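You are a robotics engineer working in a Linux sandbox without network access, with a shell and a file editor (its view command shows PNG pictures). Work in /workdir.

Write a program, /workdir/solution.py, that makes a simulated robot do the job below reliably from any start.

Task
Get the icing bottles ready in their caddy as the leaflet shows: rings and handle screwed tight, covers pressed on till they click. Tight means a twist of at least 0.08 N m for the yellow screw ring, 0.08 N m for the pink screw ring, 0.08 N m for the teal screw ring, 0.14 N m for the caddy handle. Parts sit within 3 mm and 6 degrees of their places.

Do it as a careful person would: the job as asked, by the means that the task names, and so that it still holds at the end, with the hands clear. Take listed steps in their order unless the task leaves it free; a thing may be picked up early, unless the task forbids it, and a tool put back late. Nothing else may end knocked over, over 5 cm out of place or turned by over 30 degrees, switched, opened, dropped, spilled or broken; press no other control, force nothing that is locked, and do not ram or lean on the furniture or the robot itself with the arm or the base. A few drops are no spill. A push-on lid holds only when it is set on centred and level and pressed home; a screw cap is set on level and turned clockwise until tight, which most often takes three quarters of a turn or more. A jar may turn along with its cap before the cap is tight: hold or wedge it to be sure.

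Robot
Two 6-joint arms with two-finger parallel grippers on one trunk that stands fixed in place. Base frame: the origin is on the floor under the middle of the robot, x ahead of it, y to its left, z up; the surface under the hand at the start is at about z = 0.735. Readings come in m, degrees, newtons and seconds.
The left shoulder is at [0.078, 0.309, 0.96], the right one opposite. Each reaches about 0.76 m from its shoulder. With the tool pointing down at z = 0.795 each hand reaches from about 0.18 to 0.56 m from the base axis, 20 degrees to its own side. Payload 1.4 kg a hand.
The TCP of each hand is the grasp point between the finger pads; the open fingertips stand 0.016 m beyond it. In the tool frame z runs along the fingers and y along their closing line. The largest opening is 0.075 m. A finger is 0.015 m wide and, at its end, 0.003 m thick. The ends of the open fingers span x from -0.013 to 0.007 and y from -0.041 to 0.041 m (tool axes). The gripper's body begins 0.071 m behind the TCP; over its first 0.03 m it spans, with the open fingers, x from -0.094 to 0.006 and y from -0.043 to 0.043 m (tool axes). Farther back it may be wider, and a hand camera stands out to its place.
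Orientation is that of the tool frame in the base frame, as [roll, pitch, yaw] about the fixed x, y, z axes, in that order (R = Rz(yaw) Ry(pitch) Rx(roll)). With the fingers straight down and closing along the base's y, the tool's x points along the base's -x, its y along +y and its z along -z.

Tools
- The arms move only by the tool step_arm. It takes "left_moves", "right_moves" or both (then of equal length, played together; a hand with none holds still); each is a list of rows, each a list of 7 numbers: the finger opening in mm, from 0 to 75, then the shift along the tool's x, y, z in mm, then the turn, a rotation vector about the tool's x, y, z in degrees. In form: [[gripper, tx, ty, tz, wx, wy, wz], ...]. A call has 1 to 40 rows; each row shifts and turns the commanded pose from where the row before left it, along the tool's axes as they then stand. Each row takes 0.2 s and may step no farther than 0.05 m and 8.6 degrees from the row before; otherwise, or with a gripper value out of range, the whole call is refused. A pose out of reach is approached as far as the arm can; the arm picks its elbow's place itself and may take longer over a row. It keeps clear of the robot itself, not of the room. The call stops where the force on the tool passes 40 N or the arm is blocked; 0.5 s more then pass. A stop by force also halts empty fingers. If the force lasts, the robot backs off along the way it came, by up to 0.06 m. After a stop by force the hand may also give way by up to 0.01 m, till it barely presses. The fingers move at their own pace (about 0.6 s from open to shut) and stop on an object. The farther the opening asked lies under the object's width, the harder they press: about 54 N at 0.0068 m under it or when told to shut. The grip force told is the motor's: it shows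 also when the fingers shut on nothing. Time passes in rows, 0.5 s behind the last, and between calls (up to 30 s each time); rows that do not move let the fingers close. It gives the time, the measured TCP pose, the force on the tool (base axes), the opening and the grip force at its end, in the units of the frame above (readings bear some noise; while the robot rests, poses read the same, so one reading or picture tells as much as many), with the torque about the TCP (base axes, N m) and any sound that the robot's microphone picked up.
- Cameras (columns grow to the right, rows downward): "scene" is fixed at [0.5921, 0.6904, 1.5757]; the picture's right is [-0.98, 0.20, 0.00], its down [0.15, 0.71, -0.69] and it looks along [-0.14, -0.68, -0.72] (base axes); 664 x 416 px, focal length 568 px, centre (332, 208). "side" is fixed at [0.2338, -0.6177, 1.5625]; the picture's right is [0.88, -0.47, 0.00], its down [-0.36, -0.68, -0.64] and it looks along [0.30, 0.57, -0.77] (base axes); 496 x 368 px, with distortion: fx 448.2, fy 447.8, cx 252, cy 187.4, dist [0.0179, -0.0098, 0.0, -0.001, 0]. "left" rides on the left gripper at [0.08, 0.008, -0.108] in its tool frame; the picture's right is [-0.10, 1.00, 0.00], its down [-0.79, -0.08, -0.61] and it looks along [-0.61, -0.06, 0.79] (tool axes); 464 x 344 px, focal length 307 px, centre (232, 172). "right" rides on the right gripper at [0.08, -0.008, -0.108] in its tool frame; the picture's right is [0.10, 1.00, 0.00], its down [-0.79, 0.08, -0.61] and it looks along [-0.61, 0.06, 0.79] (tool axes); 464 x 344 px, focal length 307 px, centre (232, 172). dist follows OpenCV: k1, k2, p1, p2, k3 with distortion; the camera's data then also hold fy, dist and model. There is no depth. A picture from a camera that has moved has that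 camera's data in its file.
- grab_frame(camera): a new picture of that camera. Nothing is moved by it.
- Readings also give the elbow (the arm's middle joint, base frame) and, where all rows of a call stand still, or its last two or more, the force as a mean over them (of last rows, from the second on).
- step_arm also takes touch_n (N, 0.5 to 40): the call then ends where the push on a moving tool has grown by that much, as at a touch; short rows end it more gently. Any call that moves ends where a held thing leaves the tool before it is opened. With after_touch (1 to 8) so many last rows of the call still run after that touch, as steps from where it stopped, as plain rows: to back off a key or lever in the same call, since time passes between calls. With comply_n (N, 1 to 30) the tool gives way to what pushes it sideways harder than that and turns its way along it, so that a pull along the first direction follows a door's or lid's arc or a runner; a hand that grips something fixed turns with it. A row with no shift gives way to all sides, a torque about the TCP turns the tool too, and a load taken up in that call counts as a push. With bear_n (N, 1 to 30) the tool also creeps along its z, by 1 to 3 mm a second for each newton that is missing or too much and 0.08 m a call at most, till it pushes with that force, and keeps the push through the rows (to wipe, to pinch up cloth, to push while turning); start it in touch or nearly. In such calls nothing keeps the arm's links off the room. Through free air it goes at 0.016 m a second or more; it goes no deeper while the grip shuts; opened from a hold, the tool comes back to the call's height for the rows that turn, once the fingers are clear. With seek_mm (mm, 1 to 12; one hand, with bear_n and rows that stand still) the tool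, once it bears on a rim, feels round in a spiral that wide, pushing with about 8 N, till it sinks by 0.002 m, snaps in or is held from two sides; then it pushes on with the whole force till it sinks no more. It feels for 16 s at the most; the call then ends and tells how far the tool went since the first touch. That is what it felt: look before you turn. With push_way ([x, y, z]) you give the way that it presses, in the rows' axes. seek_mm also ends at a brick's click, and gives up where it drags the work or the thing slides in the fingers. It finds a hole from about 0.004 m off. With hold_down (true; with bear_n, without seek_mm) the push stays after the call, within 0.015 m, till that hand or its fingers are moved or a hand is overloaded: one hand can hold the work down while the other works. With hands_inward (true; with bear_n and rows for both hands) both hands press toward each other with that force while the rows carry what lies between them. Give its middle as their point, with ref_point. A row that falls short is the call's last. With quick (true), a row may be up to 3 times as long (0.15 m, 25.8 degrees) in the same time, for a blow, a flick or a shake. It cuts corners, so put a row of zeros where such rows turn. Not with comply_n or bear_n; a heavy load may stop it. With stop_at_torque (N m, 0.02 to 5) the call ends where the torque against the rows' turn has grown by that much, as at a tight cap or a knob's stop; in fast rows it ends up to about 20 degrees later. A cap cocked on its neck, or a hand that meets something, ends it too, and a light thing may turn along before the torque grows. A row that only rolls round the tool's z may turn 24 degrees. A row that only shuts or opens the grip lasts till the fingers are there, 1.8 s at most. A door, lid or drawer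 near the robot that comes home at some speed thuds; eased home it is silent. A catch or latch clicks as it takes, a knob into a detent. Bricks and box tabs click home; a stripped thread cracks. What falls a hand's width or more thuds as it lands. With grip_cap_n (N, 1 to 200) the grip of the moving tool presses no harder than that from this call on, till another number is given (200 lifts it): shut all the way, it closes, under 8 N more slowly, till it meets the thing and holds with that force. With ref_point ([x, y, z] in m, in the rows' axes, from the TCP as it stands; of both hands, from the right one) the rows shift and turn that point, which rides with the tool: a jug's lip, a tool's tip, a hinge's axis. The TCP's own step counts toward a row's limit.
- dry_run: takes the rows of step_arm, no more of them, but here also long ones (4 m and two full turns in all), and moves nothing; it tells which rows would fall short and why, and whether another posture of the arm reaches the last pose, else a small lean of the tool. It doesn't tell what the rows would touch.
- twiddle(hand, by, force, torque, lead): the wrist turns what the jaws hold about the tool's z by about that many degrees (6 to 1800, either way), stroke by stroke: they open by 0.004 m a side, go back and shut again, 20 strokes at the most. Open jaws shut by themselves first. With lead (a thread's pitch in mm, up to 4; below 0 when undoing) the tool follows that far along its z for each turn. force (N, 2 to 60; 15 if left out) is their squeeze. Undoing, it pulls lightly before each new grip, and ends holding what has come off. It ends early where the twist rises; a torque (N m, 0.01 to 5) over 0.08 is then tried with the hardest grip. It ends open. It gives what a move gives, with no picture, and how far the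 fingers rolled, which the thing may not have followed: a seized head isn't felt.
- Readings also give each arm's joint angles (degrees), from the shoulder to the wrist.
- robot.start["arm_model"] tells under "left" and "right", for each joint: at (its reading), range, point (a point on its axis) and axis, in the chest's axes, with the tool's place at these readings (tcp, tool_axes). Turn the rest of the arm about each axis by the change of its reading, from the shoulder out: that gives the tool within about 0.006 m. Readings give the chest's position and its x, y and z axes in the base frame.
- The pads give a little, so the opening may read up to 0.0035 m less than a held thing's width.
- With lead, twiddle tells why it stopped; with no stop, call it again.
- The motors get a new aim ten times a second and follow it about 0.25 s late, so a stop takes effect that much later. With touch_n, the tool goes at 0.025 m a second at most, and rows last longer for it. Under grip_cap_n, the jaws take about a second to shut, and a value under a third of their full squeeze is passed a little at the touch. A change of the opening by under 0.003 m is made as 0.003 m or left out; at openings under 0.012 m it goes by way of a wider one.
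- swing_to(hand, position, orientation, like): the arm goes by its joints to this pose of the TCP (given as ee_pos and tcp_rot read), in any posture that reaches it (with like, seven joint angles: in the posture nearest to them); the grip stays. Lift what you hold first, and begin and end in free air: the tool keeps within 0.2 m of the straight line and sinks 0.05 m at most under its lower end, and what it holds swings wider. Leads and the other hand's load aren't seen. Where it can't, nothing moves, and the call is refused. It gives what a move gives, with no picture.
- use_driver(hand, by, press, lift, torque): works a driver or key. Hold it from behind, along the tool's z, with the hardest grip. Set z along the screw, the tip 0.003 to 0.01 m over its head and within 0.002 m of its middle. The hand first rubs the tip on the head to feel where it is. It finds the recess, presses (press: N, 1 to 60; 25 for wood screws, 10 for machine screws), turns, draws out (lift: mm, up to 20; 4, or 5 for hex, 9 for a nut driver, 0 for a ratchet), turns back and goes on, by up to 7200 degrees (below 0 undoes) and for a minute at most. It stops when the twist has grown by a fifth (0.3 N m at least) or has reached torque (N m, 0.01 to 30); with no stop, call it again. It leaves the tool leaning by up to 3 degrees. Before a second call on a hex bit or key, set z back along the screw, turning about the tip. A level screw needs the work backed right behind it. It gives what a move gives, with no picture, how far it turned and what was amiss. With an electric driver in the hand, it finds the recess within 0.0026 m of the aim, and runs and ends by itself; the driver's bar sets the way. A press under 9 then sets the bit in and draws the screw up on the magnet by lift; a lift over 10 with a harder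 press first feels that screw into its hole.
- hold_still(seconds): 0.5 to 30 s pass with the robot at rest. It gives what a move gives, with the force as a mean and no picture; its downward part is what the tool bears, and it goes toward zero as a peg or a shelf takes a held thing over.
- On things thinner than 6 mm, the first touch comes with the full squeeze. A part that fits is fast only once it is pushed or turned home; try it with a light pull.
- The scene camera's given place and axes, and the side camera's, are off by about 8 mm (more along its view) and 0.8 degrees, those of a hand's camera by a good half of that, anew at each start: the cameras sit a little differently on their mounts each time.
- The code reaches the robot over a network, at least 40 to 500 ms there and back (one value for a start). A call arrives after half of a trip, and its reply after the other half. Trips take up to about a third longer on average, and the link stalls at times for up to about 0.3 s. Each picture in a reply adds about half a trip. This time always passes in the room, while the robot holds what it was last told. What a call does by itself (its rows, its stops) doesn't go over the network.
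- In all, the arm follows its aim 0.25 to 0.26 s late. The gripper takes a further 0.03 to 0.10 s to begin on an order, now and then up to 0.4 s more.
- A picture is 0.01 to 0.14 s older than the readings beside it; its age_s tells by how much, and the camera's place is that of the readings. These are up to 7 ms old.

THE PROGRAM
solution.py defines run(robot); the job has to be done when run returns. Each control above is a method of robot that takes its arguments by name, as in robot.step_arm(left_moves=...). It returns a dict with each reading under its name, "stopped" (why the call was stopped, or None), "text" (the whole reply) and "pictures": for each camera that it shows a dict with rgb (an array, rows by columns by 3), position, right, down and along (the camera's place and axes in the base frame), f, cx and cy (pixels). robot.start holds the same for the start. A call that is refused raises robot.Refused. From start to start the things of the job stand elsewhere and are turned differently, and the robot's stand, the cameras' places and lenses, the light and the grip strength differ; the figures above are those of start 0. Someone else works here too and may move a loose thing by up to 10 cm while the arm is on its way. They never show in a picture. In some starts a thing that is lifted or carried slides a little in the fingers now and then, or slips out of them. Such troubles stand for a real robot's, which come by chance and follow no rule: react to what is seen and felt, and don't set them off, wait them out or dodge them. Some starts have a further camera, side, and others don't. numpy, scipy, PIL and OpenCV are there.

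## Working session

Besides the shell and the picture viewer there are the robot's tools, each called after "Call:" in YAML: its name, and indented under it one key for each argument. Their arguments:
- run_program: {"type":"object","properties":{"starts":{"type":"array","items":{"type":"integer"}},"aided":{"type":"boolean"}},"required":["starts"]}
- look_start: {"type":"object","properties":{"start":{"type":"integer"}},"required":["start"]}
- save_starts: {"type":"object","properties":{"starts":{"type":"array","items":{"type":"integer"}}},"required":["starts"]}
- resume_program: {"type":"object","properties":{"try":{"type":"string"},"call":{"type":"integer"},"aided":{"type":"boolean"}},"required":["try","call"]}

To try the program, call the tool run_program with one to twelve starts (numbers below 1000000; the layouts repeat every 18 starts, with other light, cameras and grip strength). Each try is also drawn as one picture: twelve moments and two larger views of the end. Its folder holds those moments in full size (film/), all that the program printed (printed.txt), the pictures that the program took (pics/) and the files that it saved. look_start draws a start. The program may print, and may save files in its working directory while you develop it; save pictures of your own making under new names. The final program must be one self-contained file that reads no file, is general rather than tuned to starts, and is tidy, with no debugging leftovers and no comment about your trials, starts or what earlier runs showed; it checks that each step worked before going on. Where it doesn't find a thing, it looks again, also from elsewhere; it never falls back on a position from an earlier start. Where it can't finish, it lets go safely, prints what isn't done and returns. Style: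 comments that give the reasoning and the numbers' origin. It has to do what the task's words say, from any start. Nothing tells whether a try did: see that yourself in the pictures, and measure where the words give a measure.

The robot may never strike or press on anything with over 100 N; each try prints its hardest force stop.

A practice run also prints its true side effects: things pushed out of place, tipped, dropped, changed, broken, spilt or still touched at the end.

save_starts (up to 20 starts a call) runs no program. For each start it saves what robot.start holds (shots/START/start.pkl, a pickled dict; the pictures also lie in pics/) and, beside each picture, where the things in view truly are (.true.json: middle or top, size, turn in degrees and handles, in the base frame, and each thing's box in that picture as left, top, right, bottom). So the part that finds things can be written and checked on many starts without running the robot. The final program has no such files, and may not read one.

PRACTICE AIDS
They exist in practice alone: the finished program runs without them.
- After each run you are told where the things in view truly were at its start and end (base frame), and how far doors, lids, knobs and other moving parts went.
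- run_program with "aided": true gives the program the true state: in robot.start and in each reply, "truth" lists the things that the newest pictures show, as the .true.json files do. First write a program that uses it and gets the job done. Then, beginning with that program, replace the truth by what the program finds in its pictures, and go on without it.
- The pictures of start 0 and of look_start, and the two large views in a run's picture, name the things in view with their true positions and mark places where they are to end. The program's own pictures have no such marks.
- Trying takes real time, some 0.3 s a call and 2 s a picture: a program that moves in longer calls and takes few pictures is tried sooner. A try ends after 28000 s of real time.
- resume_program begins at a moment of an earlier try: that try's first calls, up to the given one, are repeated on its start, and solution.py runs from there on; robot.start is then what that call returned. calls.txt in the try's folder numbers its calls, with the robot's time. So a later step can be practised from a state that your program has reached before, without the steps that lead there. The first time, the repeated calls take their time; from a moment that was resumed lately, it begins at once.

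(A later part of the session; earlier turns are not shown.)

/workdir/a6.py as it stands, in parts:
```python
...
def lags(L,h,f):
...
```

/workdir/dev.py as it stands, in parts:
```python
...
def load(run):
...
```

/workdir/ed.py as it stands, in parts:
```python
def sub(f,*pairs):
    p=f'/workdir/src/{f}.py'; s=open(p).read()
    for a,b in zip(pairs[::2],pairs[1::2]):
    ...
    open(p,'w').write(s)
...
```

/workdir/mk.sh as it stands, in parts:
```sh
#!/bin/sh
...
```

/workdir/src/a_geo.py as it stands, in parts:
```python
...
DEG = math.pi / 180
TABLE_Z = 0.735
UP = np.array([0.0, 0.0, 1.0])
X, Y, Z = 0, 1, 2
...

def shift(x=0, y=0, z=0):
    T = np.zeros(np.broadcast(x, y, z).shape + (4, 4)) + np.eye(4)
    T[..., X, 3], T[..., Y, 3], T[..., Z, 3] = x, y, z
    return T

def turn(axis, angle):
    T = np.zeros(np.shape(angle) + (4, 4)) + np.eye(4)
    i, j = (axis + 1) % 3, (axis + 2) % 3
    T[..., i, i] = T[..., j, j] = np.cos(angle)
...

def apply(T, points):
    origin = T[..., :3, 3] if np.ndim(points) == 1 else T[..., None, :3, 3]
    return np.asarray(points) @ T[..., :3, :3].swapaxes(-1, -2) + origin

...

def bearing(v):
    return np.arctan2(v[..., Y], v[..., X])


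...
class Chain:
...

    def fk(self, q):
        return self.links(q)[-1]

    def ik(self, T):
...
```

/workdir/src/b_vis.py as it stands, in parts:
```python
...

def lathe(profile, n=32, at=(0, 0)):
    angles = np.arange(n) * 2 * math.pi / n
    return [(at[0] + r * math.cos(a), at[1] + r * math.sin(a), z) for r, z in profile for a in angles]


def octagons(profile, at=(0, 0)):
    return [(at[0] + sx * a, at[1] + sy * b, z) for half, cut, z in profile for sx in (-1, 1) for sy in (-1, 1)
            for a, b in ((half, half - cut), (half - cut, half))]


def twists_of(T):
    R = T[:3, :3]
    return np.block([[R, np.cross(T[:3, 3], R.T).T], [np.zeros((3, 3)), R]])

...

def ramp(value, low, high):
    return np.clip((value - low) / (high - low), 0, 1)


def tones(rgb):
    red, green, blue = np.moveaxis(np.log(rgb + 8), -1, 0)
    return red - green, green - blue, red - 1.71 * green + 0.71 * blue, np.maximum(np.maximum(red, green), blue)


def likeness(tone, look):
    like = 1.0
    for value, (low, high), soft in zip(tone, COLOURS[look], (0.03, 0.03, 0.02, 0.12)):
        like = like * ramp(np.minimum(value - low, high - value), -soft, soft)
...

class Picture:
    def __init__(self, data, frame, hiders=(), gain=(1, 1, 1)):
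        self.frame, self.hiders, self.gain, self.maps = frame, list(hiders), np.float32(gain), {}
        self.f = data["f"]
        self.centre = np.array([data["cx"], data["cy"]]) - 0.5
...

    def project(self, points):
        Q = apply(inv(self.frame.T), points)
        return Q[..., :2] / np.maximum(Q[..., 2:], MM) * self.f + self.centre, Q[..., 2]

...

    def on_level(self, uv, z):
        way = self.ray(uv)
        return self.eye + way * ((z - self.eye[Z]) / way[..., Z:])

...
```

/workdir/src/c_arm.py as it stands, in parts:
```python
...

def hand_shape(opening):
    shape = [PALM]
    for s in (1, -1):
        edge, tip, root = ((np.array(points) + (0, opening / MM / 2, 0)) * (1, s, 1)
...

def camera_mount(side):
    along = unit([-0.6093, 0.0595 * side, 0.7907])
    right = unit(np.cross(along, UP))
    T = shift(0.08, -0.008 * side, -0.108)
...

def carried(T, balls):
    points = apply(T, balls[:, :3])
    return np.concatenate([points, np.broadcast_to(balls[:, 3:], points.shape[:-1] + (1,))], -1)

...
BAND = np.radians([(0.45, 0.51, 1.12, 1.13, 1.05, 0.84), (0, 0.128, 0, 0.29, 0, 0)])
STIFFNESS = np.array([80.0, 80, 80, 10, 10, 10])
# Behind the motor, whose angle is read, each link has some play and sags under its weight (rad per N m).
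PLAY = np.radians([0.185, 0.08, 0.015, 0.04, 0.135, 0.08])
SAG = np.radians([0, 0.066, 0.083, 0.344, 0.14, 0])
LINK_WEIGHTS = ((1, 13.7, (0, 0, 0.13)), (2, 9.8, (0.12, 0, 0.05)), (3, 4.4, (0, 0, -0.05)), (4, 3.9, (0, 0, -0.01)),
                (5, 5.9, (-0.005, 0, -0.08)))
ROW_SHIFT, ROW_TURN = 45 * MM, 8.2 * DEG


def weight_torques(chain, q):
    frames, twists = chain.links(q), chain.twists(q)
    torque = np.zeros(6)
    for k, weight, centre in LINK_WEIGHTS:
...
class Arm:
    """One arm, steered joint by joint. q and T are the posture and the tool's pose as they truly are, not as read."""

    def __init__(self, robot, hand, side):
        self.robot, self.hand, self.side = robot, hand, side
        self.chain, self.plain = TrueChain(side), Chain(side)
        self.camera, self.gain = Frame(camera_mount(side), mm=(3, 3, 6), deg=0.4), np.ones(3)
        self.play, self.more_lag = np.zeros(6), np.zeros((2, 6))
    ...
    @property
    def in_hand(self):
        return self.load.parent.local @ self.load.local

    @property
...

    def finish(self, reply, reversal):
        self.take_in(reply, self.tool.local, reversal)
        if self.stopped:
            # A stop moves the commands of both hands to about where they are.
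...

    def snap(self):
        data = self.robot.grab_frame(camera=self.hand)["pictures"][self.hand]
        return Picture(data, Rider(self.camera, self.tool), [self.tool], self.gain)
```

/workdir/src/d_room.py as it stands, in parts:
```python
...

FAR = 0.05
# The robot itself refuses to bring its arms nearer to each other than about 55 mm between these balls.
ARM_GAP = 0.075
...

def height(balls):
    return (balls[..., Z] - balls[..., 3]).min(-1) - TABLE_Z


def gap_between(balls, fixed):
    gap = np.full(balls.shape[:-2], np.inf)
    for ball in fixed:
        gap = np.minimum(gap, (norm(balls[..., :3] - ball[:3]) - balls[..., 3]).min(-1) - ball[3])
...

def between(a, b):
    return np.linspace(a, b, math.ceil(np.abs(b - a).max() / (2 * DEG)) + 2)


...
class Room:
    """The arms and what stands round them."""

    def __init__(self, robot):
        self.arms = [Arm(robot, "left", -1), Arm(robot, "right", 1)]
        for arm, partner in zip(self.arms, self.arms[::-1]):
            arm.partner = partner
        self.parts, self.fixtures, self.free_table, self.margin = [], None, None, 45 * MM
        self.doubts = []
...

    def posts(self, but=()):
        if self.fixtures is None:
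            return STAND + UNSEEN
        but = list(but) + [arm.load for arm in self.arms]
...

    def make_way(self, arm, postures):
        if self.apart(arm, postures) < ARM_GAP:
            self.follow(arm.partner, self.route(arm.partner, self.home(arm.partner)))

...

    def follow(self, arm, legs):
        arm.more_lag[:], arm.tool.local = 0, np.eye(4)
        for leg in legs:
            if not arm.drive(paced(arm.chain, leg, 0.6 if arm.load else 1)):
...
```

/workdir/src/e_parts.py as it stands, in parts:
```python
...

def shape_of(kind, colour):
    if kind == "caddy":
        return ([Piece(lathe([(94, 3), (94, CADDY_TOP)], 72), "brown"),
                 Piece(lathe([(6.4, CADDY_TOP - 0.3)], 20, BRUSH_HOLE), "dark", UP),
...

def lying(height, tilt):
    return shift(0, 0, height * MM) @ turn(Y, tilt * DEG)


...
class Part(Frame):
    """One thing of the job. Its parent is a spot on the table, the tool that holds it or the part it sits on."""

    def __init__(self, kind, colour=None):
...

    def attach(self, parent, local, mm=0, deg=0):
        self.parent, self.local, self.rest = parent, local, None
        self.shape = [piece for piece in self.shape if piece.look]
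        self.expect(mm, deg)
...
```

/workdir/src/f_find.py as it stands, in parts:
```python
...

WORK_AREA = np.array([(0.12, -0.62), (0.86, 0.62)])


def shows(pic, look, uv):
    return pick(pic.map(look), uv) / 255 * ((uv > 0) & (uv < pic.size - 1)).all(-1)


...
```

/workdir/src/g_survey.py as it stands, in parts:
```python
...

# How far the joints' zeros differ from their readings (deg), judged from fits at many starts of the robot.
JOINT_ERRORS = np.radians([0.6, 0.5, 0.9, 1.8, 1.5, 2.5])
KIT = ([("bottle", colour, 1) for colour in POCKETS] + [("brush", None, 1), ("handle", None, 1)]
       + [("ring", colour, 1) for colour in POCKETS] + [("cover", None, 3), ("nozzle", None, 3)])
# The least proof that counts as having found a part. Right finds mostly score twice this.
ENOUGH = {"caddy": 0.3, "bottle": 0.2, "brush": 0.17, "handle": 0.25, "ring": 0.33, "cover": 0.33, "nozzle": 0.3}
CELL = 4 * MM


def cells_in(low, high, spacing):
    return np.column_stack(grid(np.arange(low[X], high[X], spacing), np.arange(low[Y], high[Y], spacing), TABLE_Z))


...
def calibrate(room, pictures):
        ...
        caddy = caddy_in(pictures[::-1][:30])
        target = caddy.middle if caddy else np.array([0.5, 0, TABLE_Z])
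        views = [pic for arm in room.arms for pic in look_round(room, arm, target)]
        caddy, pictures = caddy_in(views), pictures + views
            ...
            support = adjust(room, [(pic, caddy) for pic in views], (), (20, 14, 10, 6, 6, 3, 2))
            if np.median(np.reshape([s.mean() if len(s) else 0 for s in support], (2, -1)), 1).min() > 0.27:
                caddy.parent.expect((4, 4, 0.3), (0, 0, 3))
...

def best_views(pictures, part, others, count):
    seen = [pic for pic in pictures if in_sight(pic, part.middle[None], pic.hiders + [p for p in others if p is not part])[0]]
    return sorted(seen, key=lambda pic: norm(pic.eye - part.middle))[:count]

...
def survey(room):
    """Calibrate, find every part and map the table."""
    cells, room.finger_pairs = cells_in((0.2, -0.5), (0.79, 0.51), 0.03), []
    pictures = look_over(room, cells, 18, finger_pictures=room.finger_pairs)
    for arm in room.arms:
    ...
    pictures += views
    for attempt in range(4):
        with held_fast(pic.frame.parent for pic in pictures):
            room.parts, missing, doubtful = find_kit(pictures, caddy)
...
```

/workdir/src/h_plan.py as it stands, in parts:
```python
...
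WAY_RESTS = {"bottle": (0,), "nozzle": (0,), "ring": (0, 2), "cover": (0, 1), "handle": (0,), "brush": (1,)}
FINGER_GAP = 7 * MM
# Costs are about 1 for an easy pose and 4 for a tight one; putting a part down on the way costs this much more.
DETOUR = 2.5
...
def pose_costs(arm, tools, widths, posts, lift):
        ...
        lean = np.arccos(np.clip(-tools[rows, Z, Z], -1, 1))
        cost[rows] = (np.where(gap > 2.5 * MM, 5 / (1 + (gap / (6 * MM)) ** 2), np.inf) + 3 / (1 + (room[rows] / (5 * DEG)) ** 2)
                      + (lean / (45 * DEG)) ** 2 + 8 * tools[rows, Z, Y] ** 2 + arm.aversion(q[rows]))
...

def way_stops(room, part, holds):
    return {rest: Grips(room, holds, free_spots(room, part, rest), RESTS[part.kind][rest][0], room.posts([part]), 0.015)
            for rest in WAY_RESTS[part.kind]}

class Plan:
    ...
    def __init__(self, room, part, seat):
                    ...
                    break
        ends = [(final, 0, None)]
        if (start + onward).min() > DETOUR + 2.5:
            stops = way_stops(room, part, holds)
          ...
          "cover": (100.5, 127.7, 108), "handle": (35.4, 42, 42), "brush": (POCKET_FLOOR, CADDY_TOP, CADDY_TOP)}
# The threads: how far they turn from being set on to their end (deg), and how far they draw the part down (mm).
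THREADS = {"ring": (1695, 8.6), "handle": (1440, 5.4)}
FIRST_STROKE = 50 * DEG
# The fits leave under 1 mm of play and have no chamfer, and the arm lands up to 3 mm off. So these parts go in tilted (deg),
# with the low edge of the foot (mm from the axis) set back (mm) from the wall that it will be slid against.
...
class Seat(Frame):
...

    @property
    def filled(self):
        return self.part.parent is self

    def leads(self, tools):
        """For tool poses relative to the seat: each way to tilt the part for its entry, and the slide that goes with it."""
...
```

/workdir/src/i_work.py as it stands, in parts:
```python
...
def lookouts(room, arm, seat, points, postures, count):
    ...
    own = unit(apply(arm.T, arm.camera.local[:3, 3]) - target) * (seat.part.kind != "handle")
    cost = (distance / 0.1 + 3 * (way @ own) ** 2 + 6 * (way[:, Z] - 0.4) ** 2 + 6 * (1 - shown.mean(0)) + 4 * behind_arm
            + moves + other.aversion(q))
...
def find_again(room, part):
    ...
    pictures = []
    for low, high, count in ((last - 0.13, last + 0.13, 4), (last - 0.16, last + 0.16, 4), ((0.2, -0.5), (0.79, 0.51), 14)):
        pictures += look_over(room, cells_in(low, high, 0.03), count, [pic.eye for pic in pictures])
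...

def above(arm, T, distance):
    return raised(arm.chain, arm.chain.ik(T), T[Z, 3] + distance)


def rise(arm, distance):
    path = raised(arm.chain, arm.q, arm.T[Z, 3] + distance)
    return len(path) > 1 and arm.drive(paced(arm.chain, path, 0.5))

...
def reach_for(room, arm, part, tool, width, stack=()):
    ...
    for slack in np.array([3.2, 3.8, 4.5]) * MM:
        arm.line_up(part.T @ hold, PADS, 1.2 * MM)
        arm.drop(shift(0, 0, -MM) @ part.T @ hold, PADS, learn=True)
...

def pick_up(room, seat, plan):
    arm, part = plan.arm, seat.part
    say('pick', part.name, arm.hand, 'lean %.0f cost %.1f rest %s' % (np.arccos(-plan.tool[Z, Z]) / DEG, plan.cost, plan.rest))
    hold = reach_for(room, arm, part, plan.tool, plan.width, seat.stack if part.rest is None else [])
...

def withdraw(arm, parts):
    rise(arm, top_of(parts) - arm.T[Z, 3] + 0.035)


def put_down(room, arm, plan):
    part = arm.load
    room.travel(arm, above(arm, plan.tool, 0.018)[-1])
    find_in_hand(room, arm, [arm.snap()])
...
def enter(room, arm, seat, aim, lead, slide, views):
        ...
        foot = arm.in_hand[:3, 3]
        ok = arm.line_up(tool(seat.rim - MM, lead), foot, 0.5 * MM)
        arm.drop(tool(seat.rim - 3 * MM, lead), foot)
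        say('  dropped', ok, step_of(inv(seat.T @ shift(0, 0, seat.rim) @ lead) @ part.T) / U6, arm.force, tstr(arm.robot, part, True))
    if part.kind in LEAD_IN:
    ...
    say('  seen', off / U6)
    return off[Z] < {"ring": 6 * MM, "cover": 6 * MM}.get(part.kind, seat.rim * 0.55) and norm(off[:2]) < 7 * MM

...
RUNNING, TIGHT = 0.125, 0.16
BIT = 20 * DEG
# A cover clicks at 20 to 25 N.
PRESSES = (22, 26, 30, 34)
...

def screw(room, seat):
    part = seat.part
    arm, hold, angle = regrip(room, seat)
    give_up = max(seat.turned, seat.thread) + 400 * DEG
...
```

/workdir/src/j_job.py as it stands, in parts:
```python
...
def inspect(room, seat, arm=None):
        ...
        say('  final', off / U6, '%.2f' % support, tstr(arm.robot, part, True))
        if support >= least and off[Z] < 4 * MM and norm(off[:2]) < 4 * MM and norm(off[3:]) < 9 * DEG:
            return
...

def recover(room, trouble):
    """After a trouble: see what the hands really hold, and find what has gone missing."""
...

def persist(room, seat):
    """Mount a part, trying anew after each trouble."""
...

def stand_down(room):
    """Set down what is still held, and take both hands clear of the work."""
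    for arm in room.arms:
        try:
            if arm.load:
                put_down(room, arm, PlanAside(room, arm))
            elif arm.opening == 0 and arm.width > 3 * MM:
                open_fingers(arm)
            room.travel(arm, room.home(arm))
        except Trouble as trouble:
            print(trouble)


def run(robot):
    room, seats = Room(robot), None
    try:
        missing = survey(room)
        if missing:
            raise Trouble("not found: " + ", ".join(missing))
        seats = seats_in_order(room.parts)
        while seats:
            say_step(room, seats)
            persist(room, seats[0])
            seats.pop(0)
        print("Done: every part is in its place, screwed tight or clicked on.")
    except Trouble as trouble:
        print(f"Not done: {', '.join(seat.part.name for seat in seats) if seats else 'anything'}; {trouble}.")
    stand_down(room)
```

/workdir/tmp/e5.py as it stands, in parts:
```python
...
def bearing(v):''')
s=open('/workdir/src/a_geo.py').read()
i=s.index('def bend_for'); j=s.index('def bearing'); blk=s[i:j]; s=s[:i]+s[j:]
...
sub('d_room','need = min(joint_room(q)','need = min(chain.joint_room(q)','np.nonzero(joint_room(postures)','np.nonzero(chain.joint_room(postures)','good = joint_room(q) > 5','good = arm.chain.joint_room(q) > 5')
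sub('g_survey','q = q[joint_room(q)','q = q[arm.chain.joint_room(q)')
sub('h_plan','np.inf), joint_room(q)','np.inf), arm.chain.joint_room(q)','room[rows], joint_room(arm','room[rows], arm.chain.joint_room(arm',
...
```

```bash
cd /workdir && cat > x4.py <<'E'
import cv2,glob,json,numpy as np,sys
from mont import mont
# for each run: the hand picture with the most leaflet-white area ahead
out=[];lab=[]
for d in sorted(glob.glob('runs/022_start*'))+sorted(glob.glob('runs/019_start10[0-5]')):
    best=(0,None)
    for j in sorted(glob.glob(d+'/pics/*.json')):
        if 'true' in j or 'scene' in j or 'side' in j: continue
        c=json.load(open(j))
        al=np.array(c['along']); p=np.array(c['position'])
        if al[0]<0.55: continue
        im=cv2.imread(j[:-5]+'.png').astype(int)
        w=((im.min(2)>170)&(im.max(2)-im.min(2)<45)).mean()
        if w>best[0]: best=(w,j[:-5]+'.png')
    print(d,best)
    if best[1]: out.append(cv2.imread(best[1])[::-1,::-1,::-1].copy()); lab.append(d[-3:])
mont(out[:12],4,'tmp/leaf.png',0.85,lab)
E
python3 x4.py
```

```text
runs/022_start300 (np.float64(0.34714564955894145), 'runs/022_start300/pics/099_right.png')
runs/022_start301 (np.float64(0.6258269847634322), 'runs/022_start301/pics/971_right.png')
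runs/022_start302 (np.float64(0.3692549619085806), 'runs/022_start302/pics/437_left.png')
runs/022_start303 (np.float64(0.5232056936647955), 'runs/022_start303/pics/214_left.png')
runs/022_start304 (np.float64(0.5957986668003208), 'runs/022_start304/pics/981_right.png')
runs/022_start305 (np.float64(0.45673992582197276), 'runs/022_start305/pics/1079_left.png')
runs/022_start306 (np.float64(0.6250814454691259), 'runs/022_start306/pics/916_right.png')
runs/022_start307 (np.float64(0.3823300922213312), 'runs/022_start307/pics/1023_left.png')
runs/022_start308 (np.float64(0.5309993985565357), 'runs/022_start308/pics/1061_right.png')
runs/022_start309 (np.float64(0.39439655172413796), 'runs/022_start309/pics/970_right.png')
runs/022_start310 (np.float64(0.3869286287089014), 'runs/022_start310/pics/1245_left.png')
runs/022_start311 (np.float64(0.5941885525260625), 'runs/022_start311/pics/1038_left.png')
runs/019_start100 (np.float64(0.6256327686447474), 'runs/019_start100/pics/1038_left.png')
runs/019_start101 (np.float64(0.39155222534081796), 'runs/019_start101/pics/095_right.png')
runs/019_start102 (np.float64(0.31858335004009625), 'runs/019_start102/pics/089_right.png')
runs/019_start103 (np.float64(0.6648894847634322), 'runs/019_start103/pics/1056_left.png')
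runs/019_start104 (np.float64(0.5230428027265437), 'runs/019_start104/pics/1085_left.png')
runs/019_start105 (np.float64(0.3604337910986367), 'runs/019_start105/pics/960_right.png')
```

View /workdir/tmp/leaf.png

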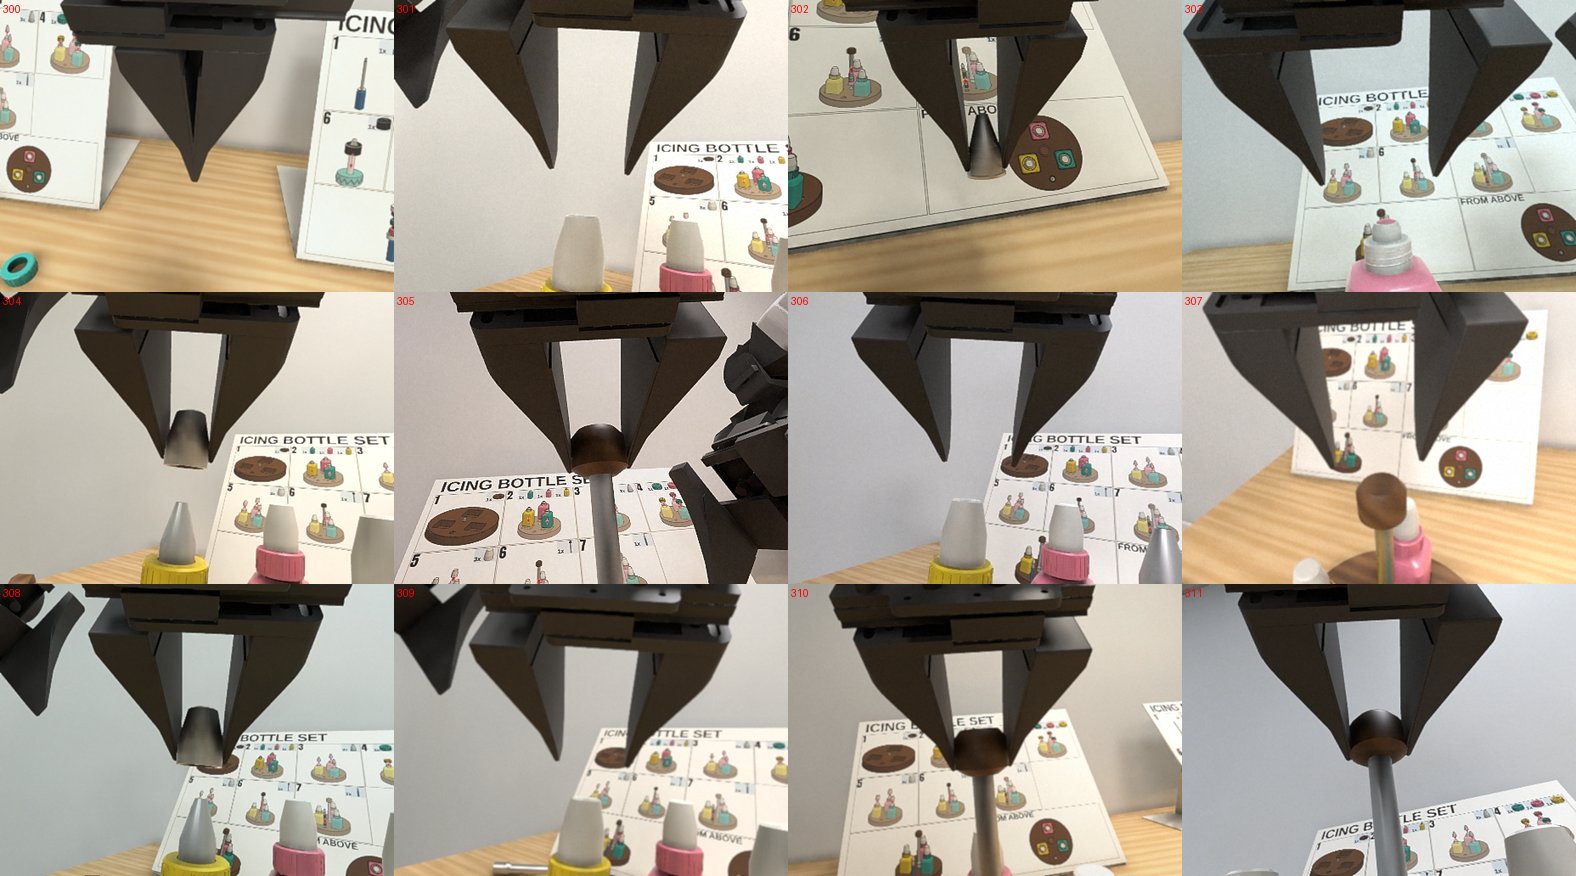

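```bash
cd /workdir && cat > x5.py <<'E'
from ed import *
s=open('src/a_geo.py').read()
open('src/a_geo.py','w').write('''"""Get the icing bottles ready in their caddy, as the leaflet shows.

The leaflet's steps: bottles into their pockets, a nozzle on each, the ring of each bottle's colour screwed tight, the
covers pressed on till they click, the handle screwed tight, the brush into its hole.

The fits leave under a millimetre of play, while the arms are soft and stand some degrees off their readings. So:
- Everything is measured by fitting the parts' outlines to the hand cameras' pictures. The first fits, to the caddy and
  the fingers, also give the errors of the joints and of the cameras' mounts.
- The arms are steered joint by joint, allowing for friction and sag, and while one hand sets a part in, the other
  watches from the side.
- A step counts only once it is seen, felt or heard to have worked. After any trouble the part is looked for again and
  the step is planned anew from there.

Lengths are in metres and angles in radians, unless a comment says otherwise.
"""
'''+s)
sub('a_geo',
'TABLE_Z = 0.735\n','# The height of the table, as the task gives it.\nTABLE_Z = 0.735\n',
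'def shift(x=0, y=0, z=0):\n','def shift(x=0, y=0, z=0):\n    """The pose that moves by so much."""\n',
'def turn(axis, angle):\n','def turn(axis, angle):\n    """The pose that turns about X, Y or Z."""\n',
'def apply(T, points):\n','def apply(T, points):\n    """Where a pose takes a point, or rows of points."""\n',
'def bearing(v):\n','def bearing(v):\n    """The direction of a vector as seen from above."""\n',
'''    def fk(self, q):
''','''    def fk(self, q):
        """The tool's pose at given joint angles."""
''')
sub('b_vis',
'def lathe(profile, n=32, at=(0, 0)):\n','def lathe(profile, n=32, at=(0, 0)):\n    """Points on rings round an upright axis, each ring given as (radius, z)."""\n',
'def octagons(profile, at=(0, 0)):\n','def octagons(profile, at=(0, 0)):\n    """The corners of level squares with cut corners, each given as (half width, cut, z)."""\n',
'def twists_of(T):\n','def twists_of(T):\n    """Motion (shift at the origin, turn) per shift along and turn about each of a pose\'s own axes."""\n',
'def ramp(value, low, high):\n','def ramp(value, low, high):\n    """0 up to low, 1 from high on, rising evenly between."""\n',
'def tones(rgb):\n','def tones(rgb):\n    """The four measures of COLOURS. The 8 that is added keeps the grain of dark pixels from counting as a hue."""\n',
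'def likeness(tone, look):\n','def likeness(tone, look):\n    """0 to 1: how well tones lie within a colour\'s ranges, whose borders are blurred by about the pixels\' noise."""\n',
'class Picture:\n','class Picture:\n    """A picture and the frame of the camera that took it. hiders are the bodies that ride before that camera."""\n\n',
'''    def project(self, points):
''','''    def project(self, points):
        """The pixels and the depths of points."""
''',
'''    def on_level(self, uv, z):
''','''    def on_level(self, uv, z):
        """Where the sight lines of pixels meet a level plane."""
''')
sub('c_arm',
'def hand_shape(opening):\n','def hand_shape(opening):\n    """The hand as pictures show it, in the tool\'s frame."""\n',
'def camera_mount(side):\n','def camera_mount(side):\n    """The hand camera\'s pose in the tool\'s frame, as the task gives it."""\n',
'def carried(T, balls):\n','def carried(T, balls):\n    """Where a pose takes a set of balls."""\n',
'STIFFNESS = np.array([80.0, 80, 80, 10, 10, 10])\n','# N m per radian of lag, from the forces read at known lags.\nSTIFFNESS = np.array([80.0, 80, 80, 10, 10, 10])\n',
'LINK_WEIGHTS = (','# Each link\'s frame, weight (N) and centre, estimated for an arm of this size; only their product with SAG matters.\nLINK_WEIGHTS = (',
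'ROW_SHIFT, ROW_TURN = ','# A little under the 0.05 m and 8.6 degrees that a row may have.\nROW_SHIFT, ROW_TURN = ',
'def weight_torques(chain, q):\n','def weight_torques(chain, q):\n    """The torque that the links\' weight puts on each joint."""\n',
'''    """One arm, steered joint by joint. q and T are the posture and the tool's pose as they truly are, not as read."""
''','''    """One arm, steered joint by joint. q and T are the posture and the tool's pose as they truly are, not as read.

    command is the pose that the robot was last told, and sure whether that is known exactly. load is the held part.
    goal is the posture last set out for, and bad_goals are those at which the present step has gone wrong.
    """
''',
'''    @property
    def force(self):
        return np.array(self.reply[self.hand + "_contact_force"])

''','',
'''    def finish(self, reply, reversal):
''','''    def finish(self, reply, reversal):
        """Note the reply that ended a move."""
''',
'''    def in_hand(self):
''','''    def in_hand(self):
        """The held part's pose in the tool's frame."""
''',
'''    def snap(self):
''','''    def snap(self):
        """A new picture from this hand's camera."""
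''',
'''        self.camera, self.gain = Frame(''','''        # The task puts the hand cameras off by a good half of 8 mm (more along the view) and 0.8 degrees.
        self.camera, self.gain = Frame(''')
sub('d_room',
'FAR = 0.05\n','# Gaps over this make no difference to any choice, so they aren\'t worked out.\nFAR = 0.05\n',
'def height(balls):\n','def height(balls):\n    """How high each set of balls is over the table."""\n',
'def gap_between(balls, fixed):\n','def gap_between(balls, fixed):\n    """The least gap between each set of balls and the fixed ones."""\n',
'def between(a, b):\n','def between(a, b):\n    """Postures from one to another, 2 degrees apart at most."""\n',
'''    """The arms and what stands round them."""
''','''    """The arms and what stands round them.

    parts begins with the caddy. fixtures and doubts are posts for other things and for where a lost part may stand.
    free_table maps the distance to the nearest cell that isn't bare table. margin is the gap kept on the way from place
    to place: wide at first, while the arms may be off by a few centimetres.
    """
''',
'''    def posts(self, but=()):
''','''    def posts(self, but=()):
        """Everything to keep clear of, except what is held and the given parts."""
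''',
'''    def make_way(self, arm, postures):
''','''    def make_way(self, arm, postures):
        """Send the other arm home if it is in the way of these postures."""
''',
'''    def follow(self, arm, legs):
''','''    def follow(self, arm, legs):
        """Go along a route. What was learnt about the arm's errors where it stood doesn't hold elsewhere."""
''')
sub('e_parts',
'def shape_of(kind, colour):\n','def shape_of(kind, colour):\n    """The pieces that make up a part."""\n',
'def lying(height, tilt):\n','def lying(height, tilt):\n    """A rest with the middle of the foot so high (mm) and the axis so far from upright (deg)."""\n',
'''    """One thing of the job. Its parent is a spot on the table, the tool that holds it or the part it sits on."""
''','''    """One thing of the job. Its parent is a spot on the table, the tool that holds it or the seat it sits in.

    rest is the number of its rest while it is on the table. fresh tells that it has only just been found.
    """
''',
'''    def attach(self, parent, local, mm=0, deg=0):
''','''    def attach(self, parent, local, mm=0, deg=0):
        """Let it go with a new parent, where fits may move it by so much."""
''')
sub('f_find',
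'WORK_AREA = np.array(','# The corners of the part of the table that the arms can reach.\nWORK_AREA = np.array(',
'def shows(pic, look, uv):\n','def shows(pic, look, uv):\n    """0 to 1: how much the picture has of a look at some pixels."""\n')
sub('g_survey',
"# How far the joints' zeros differ from their readings (deg), judged from fits at many starts of the robot.","# How far each joint may be off its reading (deg). Together they turn the hand by the 2 to 6 degrees that the task states.",
'KIT = ([(','# The leaflet\'s parts besides the caddy: kind, colour and number. The plainest come first, as they rule out places for the rest.\nKIT = ([(',
"# The least proof that counts as having found a part. Right finds mostly score twice this.","# The least proof that counts as having found a part: over what glints and other things score, about half of a clear find.",
'CELL = 4 * MM\n','# The mesh of the table\'s map.\nCELL = 4 * MM\n',
'def cells_in(low, high, spacing):\n','def cells_in(low, high, spacing):\n    """A mesh of points on the table."""\n',
'        target = caddy.middle if caddy else np.array([0.5, 0, TABLE_Z])\n','        # With no caddy in sight yet, the middle of the table is looked at from all sides.\n        target = caddy.middle if caddy else np.r_[WORK_AREA.mean(0), TABLE_Z]\n',
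'            if np.median(np.reshape(','            # For each arm, most pictures have to bear the fit out well.\n            if np.median(np.reshape(',
'def best_views(pictures, part, others, count):\n','def best_views(pictures, part, others, count):\n    """The nearest pictures that show a part."""\n',
'''    """Calibrate, find every part and map the table."""
    cells, room.finger_pairs = cells_in((0.2, -0.5), (0.79, 0.51), 0.03), []
''','''    """Calibrate, find every part and map the table. Returns the names of the parts that weren't found."""
    cells, room.finger_pairs = cells_in(*SEARCH_AREA, 0.03), []
''',
'''    for attempt in range(4):
        with held_fast''','''    # What is missing or in doubt is looked for again, from places not yet used.
    for attempt in range(4):
        with held_fast''',
'# The mesh of the table','# The corners of the part of the table that the cameras are pointed at; their pictures take in the rim round it.\nSEARCH_AREA = (0.2, -0.5), (0.79, 0.51)\n# The mesh of the table')
sub('h_plan',
'FINGER_GAP = 7 * MM\n','# Each open finger stands this far off the part: twice what the arm may land off.\nFINGER_GAP = 7 * MM\n',
'def way_stops(room, part, holds):\n','def way_stops(room, part, holds):\n    """For each rest that a part may be put down in, the grips at the free spots."""\n',
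'FIRST_STROKE = 50 * DEG\n','# About as far as a hand can turn in the grip that it carried the part in.\nFIRST_STROKE = 50 * DEG\n',
'# The threads: how far they turn','# The threads, as felt and seen: how far they turn',
'''        cost[rows] = (np.where(gap''','''        # Costs rise near things and near the joints' limits, with the hand's lean, and as its closing line slopes.
        cost[rows] = (np.where(gap''',
'''        ends = [(final, 0, None)]
''','''        # onward is the least cost from each arm and hold to the seat. Up to three stops on the table may lower it.
        ends = [(final, 0, None)]
''')
sub('i_work',
'((0.2, -0.5), (0.79, 0.51), 14)','(*SEARCH_AREA, 14)',
'def above(arm, T, distance):\n','def above(arm, T, distance):\n    """The postures from a tool pose straight up."""\n',
'def rise(arm, distance):\n','def rise(arm, distance):\n    """Lift the hand straight up."""\n',
'def pick_up(room, seat, plan):\n','def pick_up(room, seat, plan):\n    """Take the seat\'s part as planned, lift it, and see how it sits between the pads."""\n',
'def withdraw(arm, parts):\n','def withdraw(arm, parts):\n    """Lift the open fingers clear of the parts."""\n',
'def put_down(room, arm, plan):\n','def put_down(room, arm, plan):\n    """Set the held part on the table as planned, let go, and check that it has stayed there."""\n',
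'        ok = arm.line_up(','        arm.line_up(',
'''say('  dropped', ok, ''','''say('  dropped', ''',
'''    return off[Z] < {"ring"''','''    # A part that has missed stands on the rim, or on the tip of the nozzle, far higher than these limits.
    return off[Z] < {"ring"''',
'BIT = 20 * DEG\n','# A thread goes from running to the pads\' slip within about 30 degrees, so two such bits take it all the way.\nBIT = 20 * DEG\n',
'def screw(room, seat):\n','def screw(room, seat):\n    """Turn a part stroke by stroke, gripping it anew each time, until it is tight. Returns the arm that did it."""\n',
'''    cost = (distance / 0.1 + 3''','''    # The best views are near, across the other camera's, about 25 degrees over level, unhidden and soon reached.
    cost = (distance / 0.1 + 3''')
fn('j_job','def recover(','def persist(','''def check_hands(room):
    """Feel whether each hand still has its part, and open one that is shut on something else. Returns the parts dropped."""
    dropped = []
    for arm in room.arms:
        if arm.load:
            arm.set_fingers(0)
            if arm.width < arm.load_width - 5 * MM:
                part, arm.load = arm.load, None
                dropped.append(part.lay(shift(*part.middle[:2], TABLE_Z), 0))
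        if not arm.load and arm.opening == 0 and arm.width > 3 * MM:
            open_fingers(arm)
    return dropped


def recover(room, trouble):
    """After a trouble: shun the postures that it came in, and find what has gone missing."""
    for arm in room.arms:
        if arm.goal is not None:
            arm.bad_goals.append(arm.goal)
        arm.goal = None
    lost = check_hands(room)
    if isinstance(trouble, Lost) and trouble.part not in lost:
        lost.append(trouble.part)
    for part in lost:
        if isinstance(part.parent, Seat):
            inspect(room, part.parent)
        else:
            find_again(room, part)


''')
fn('j_job','def stand_down(',None,'''def stand_down(room):
    """Set down what is still held, and take both hands clear of the work."""
    for arm in room.arms:
        for _ in range(3):
            try:
                check_hands(room)
                if arm.load:
                    put_down(room, arm, PlanAside(room, arm))
                room.travel(arm, room.home(arm))
                break
            except Trouble as trouble:
                print(f"While taking the {arm.hand} hand away: {trouble}.")


def run(robot):
    room, seats = Room(robot), None
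    try:
        missing = survey(room)
        if missing:
            raise Trouble("not found: " + ", ".join(missing))
        seats = seats_in_order(room.parts)
        while seats:
            say_step(room, seats)
            persist(room, seats[0])
            seats.pop(0)
        print("Done: every part is in its place, screwed tight or clicked on.")
    except Exception as error:
        # Whatever ended the job, the hands still have to let go and get clear.
        say(_tb.format_exc())
        print(f"Not done: {', '.join(seat.part.name for seat in seats) if seats else 'any of the job'}; {error}.")
    stand_down(room)
''')
sub('j_job',
'''        if support >= least and off[Z]''','''        # These limits are the task's 3 mm and 6 degrees plus the fit's own error; a part that is in can't be off by so much.
        if support >= least and off[Z]''')
open('src/spy.py','a').write('''
Arm.force=property(lambda s:np.array(s.reply[s.hand+"_contact_force"]))
''')
E
python3 x5.py && cat > final.py <<'E'
import re,glob,ast,sys
src=''.join(open(f).read().rstrip('\n')+'\n\n\n' for f in sorted(glob.glob('/workdir/src/[a-z]_*.py'))).rstrip('\n')+'\n'
out=''.join(l for l in src.splitlines(True) if not re.search(r'\bsay(_fit|_step)?\(',l))
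open(sys.argv[1],'w').write(out)
t=ast.parse(out)
used={n.id for n in ast.walk(t) if isinstance(n,ast.Name) and isinstance(n.ctx,ast.Load)}|{n.attr for n in ast.walk(t) if isinstance(n,ast.Attribute) and isinstance(n.ctx,ast.Load)}
defs={n.name for n in ast.walk(t) if isinstance(n,(ast.FunctionDef,ast.ClassDef))}|{n.id for n in ast.walk(t) if isinstance(n,ast.Name) and isinstance(n.ctx,ast.Store)}|{n.attr for n in ast.walk(t) if isinstance(n,ast.Attribute) and isinstance(n.ctx,ast.Store)}|{a.asname or a.name for n in ast.walk(t) if isinstance(n,(ast.Import,ast.ImportFrom)) for a in n.names}
import builtins
args={a.arg for n in ast.walk(t) if isinstance(n,ast.arguments) for a in n.args+n.kwonlyargs+[x for x in(n.vararg,n.kwarg) if x]}|{n.name for n in ast.walk(t) if isinstance(n,ast.ExceptHandler)}
print('unused',sorted(defs-used)); print('undefined',sorted({n.id for n in ast.walk(t) if isinstance(n,ast.Name)}-defs-args-set(dir(builtins))))
for f in ast.walk(t):
    if isinstance(f,ast.FunctionDef):
        L={n.id for n in ast.walk(f) if isinstance(n,ast.Name) and isinstance(n.ctx,ast.Load)}
        u=({n.id for n in ast.walk(f) if isinstance(n,ast.Name) and isinstance(n.ctx,ast.Store)}|{a.arg for a in f.args.args})-L-{'_','self'}
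        if u: print(f.name,u)
print(len(out.splitlines()),'lines; longest',sorted((len(l),i+1) for i,l in enumerate(out.splitlines()))[-12:])
E
python3 final.py tmp/final.py; grep -n -i -E '\b(start|starts|trial|tries|run|runs|earlier)\b' tmp/final.py | grep -E '#|"""' | cut -c1-170
```

```text
unused ['TURRET', '_']
undefined []
2365 lines; longest [(130, 1721), (132, 982), (133, 1084), (135, 1004), (135, 1884), (137, 1091), (137, 1753), (138, 1754), (139, 1698), (139, 1710), (143, 1086), (145, 921)]
111:# Link sizes and joint ranges as robot.start["arm_model"] gives them.
930:    """The postures that lift the tool straight up to a level, drawn in toward the shoulder where reach runs out."""
1067:# Sizes (mm) come from outlines fitted to close pictures. Each part's z runs along its axis, from the face it sits on.
```

```bash
cd /workdir && python3 - <<'E'
import re
L=open('tmp/final.py').read().splitlines()
for i,l in enumerate(L):
    if len(l)>128: print(i+1,len(l),l)
E
cat r2.py | head -30; cat > x6.py <<'E'
from r3 import *
R={}
for s in range(18):
    room=room_of([x for x in list(range(300,312))+list(range(100,112))+list(range(18)) if x%18==s and glob.glob(f'/workdir/runs/*_start{x}/ck00_*')][0])
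    for p in room.parts:
        m=p.middle; d=min(norm(m[:2]-(0.06,y)) for y in(.3,-.3))
        g=min(gap_to_posts(carried(p.T,p.balls)[None]*(1,1,0,1),[q for o in room.parts if o is not p for q in o.posts]))
        R.setdefault(p.kind,[]).append((d,m[0],m[1],g,norm((m-room.parts[0].middle)[:2])))
for k,v in R.items():
    v=np.array(v)/MM; print(k,'reach',np.sort(v[:,0])[-5:].round(),'x',v[:,1].min().round(),v[:,1].max().round(),'y',v[:,2].min().round(),v[:,2].max().round(),'gap',np.sort(v[:,3])[:4].round(),'from caddy',v[:,4].max().round())
E
./mk.sh spy go; python3 x6.py
```

```text
704 130         """Note a reply. fix: what pictures added to the tool's pose. reversal: reading and play where joints last turned back."""
921 145     return np.concatenate([arm_balls(arm.chain, q), carried(arm.chain.fk(q), np.vstack([finger_balls(max(arm.width, arm.opening))] + held))], -2)
982 132         return STAND + walls + self.fixtures + self.doubts + [post for part in self.parts if part not in but for post in part.posts]
993 130         """Ways up, across and down to a posture, shortest first: one lot that cross level, one that slope or bend toward home."""
1004 135         others = sorted(product(range(0, len(up), 4), range(0, len(down), 4), (0, 0.35, 0.7)), key=lambda way: np.dot(way, (1, 1, 40)))
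1084 133                 Piece(lathe([(11.9, 81), (11.9, 93.8)], 24), "white"), Piece(lathe([(7.6, 92.5), (7.3, 99), (6.4, 102)], 20), "any")]
1086 143         return [Piece(lathe([(10.85, 0), (10.85, 0.8)], 24), "any"), Piece(lathe([(9.1, 0.3), (9, 14), (5.95, 24.5), (2.4, 33.7)], 24), "any")]
1091 137         return [Piece(lathe([(12.15, 0), (12.15, 13.6), (8.6, 29.4), (6.5, 31)], 24), "white"), Piece(lathe([(10, 0)], 20), "dark", -UP)]
1093 130         return [Piece(lathe([(7.95, 0), (7.95, 19.5), (5.95, 24)], 16), "any"), Piece(lathe([(5.95, 5), (5.95, 150)], 16), "any"),
1254 129     """0 to 1: whether the pictures together show bare table all round a part. That tells small parts from bits of big things."""
1565 130         holds = [(pose, width, cost) for pose, width, cost in holds if gap_between(carried(pose, BODY_BALLS), part.balls) > 3 * MM
1593 129         cost[rows] = (np.where(gap > 2.5 * MM, 5 / (1 + (gap / (6 * MM)) ** 2), np.inf) + 3 / (1 + (room[rows] / (5 * DEG)) ** 2)
1607 130         self.hold, spin = np.nonzero((np.abs(tools[..., Z, Y]) < slope) & (tools[..., Z, Z] < 0.1) & np.reshape(allowed, (-1, 1)))
1643 130     i, j = np.moveaxis(np.clip((balls[..., :2] - WORK_AREA[0]) / CELL, 0, np.array(room.free_table.shape) - 1).astype(int), -1, 0)
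1698 139         (_, self.tool), self.rest = min(((grips.best(index, hold, value), rest) for grips, value, rest in ends), key=lambda end: end[0][0])
1710 139         ends = [(grips.best(room.arms.index(arm), len(holds.width) - 1), rest) for rest, grips in way_stops(room, arm.load, holds).items()]
1721 130 # The threads, as felt and seen: how far they turn from being set on to their end (deg), and how far they draw the part down (mm).
1753 137         ways = turn(Z, np.add.outer(np.radians([45, 135, 225, 315] if square else [90, -90]), bearing(tools[..., :3, Y]) * (not square)))
1754 138         return ways @ shift((edge - back) * MM) @ turn(Y, tilt * DEG) @ shift(-edge * MM) @ inv(ways), ways @ shift(back * MM) @ inv(ways)
1873 129     shown = unhidden(np.broadcast_to(eyes, sides.shape).reshape(-1, 3), sides.reshape(-1, 3), hiders, 2 * MM).reshape(-1, len(q))
1884 135         best += islice((k for k in rows[np.argsort(cost[rows])][:60] if gap_between(busy, bulk_of(other, q[k])) > ARM_GAP + 6 * MM), 1)
from replay import *
G=lib('spy','go'); globals().update({k:v for k,v in G.items() if not k.startswith('__') and k not in('load','runs')})
NAMES={'bottle caddy':'caddy','piping nozzle':'nozzle','nozzle cover':'cover','caddy handle':'handle','nozzle brush':'brush'}
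def tname(t): return NAMES.get(t['name'],t['name'].replace(' icing','').replace(' screw',''))
def topview(room,s=2):
    im=cv2.resize(np.dstack([(room.free_table>0)*120+np.minimum(room.free_table*1500,100)]*3).astype('uint8'),None,fx=s,fy=s,interpolation=cv2.INTER_NEAREST)
    px=lambda x,y:(int((y-WORK_AREA[0,1])/CELL*s),int((x-WORK_AREA[0,0])/CELL*s))
    for posts,c in((room.fixtures,(255,0,0)),([p for q in room.parts for p in q.posts],(0,0,255))):
        for p in posts: cv2.line(im,px(*p[:2]),px(*p[2:4]),c,max(1,int(2*p[4]/CELL*s)))
    return np.ascontiguousarray(im[::-1,::-1])
if __name__=='__main__':
  ims=[]
  for run in runs(11):
    if not os.path.exists(f'runs/{run}/survey.pkl'): continue
    room,pics=undump(f'runs/{run}/survey.pkl'); tr=load(run)[0][2]['truth']
    print(run[9:],' '.join('%s%.1f'%(p.kind[0],min([norm(p.middle[:2]-t['centre'][:2])/MM for t in tr if tname(t)==p.name] or [-1])) for p in room.parts))
    map_table(room,pics); ims.append(topview(room))
  mont(ims[:6],2,'tmp/p.png')
2464 solution.py
caddy reach [508.0 515.0 538.0 548.0 612.0] x 332.0 595.0 y -68.0 150.0 gap [21.0 24.0 26.0 26.0] from caddy 0.0
bottle reach [629.0 641.0 648.0 677.0 707.0] x 248.0 751.0 y -275.0 462.0 gap [ 9.0 15.0 17.0 18.0] from caddy 379.0
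brush reach [345.0 348.0 381.0 381.0 436.0] x 340.0 492.0 y 194.0 397.0 gap [27.0 29.0 39.0 41.0] from caddy 322.0
handle reach [591.0 594.0 608.0 621.0 625.0] x 302.0 679.0 y -10.0 326.0 gap [14.0 20.0 27.0 27.0] from caddy 304.0
ring reach [611.0 624.0 638.0 649.0 679.0] x 273.0 732.0 y -440.0 167.0 gap [15.0 24.0 26.0 27.0] from caddy 435.0
cover reach [600.0 620.0 632.0 634.0 712.0] x 262.0 726.0 y -380.0 133.0 gap [18.0 19.0 22.0 22.0] from caddy 418.0
nozzle reach [629.0 651.0 652.0 666.0 668.0] x 238.0 712.0 y -413.0 342.0 gap [18.0 21.0 25.0 30.0] from caddy 432.0
```

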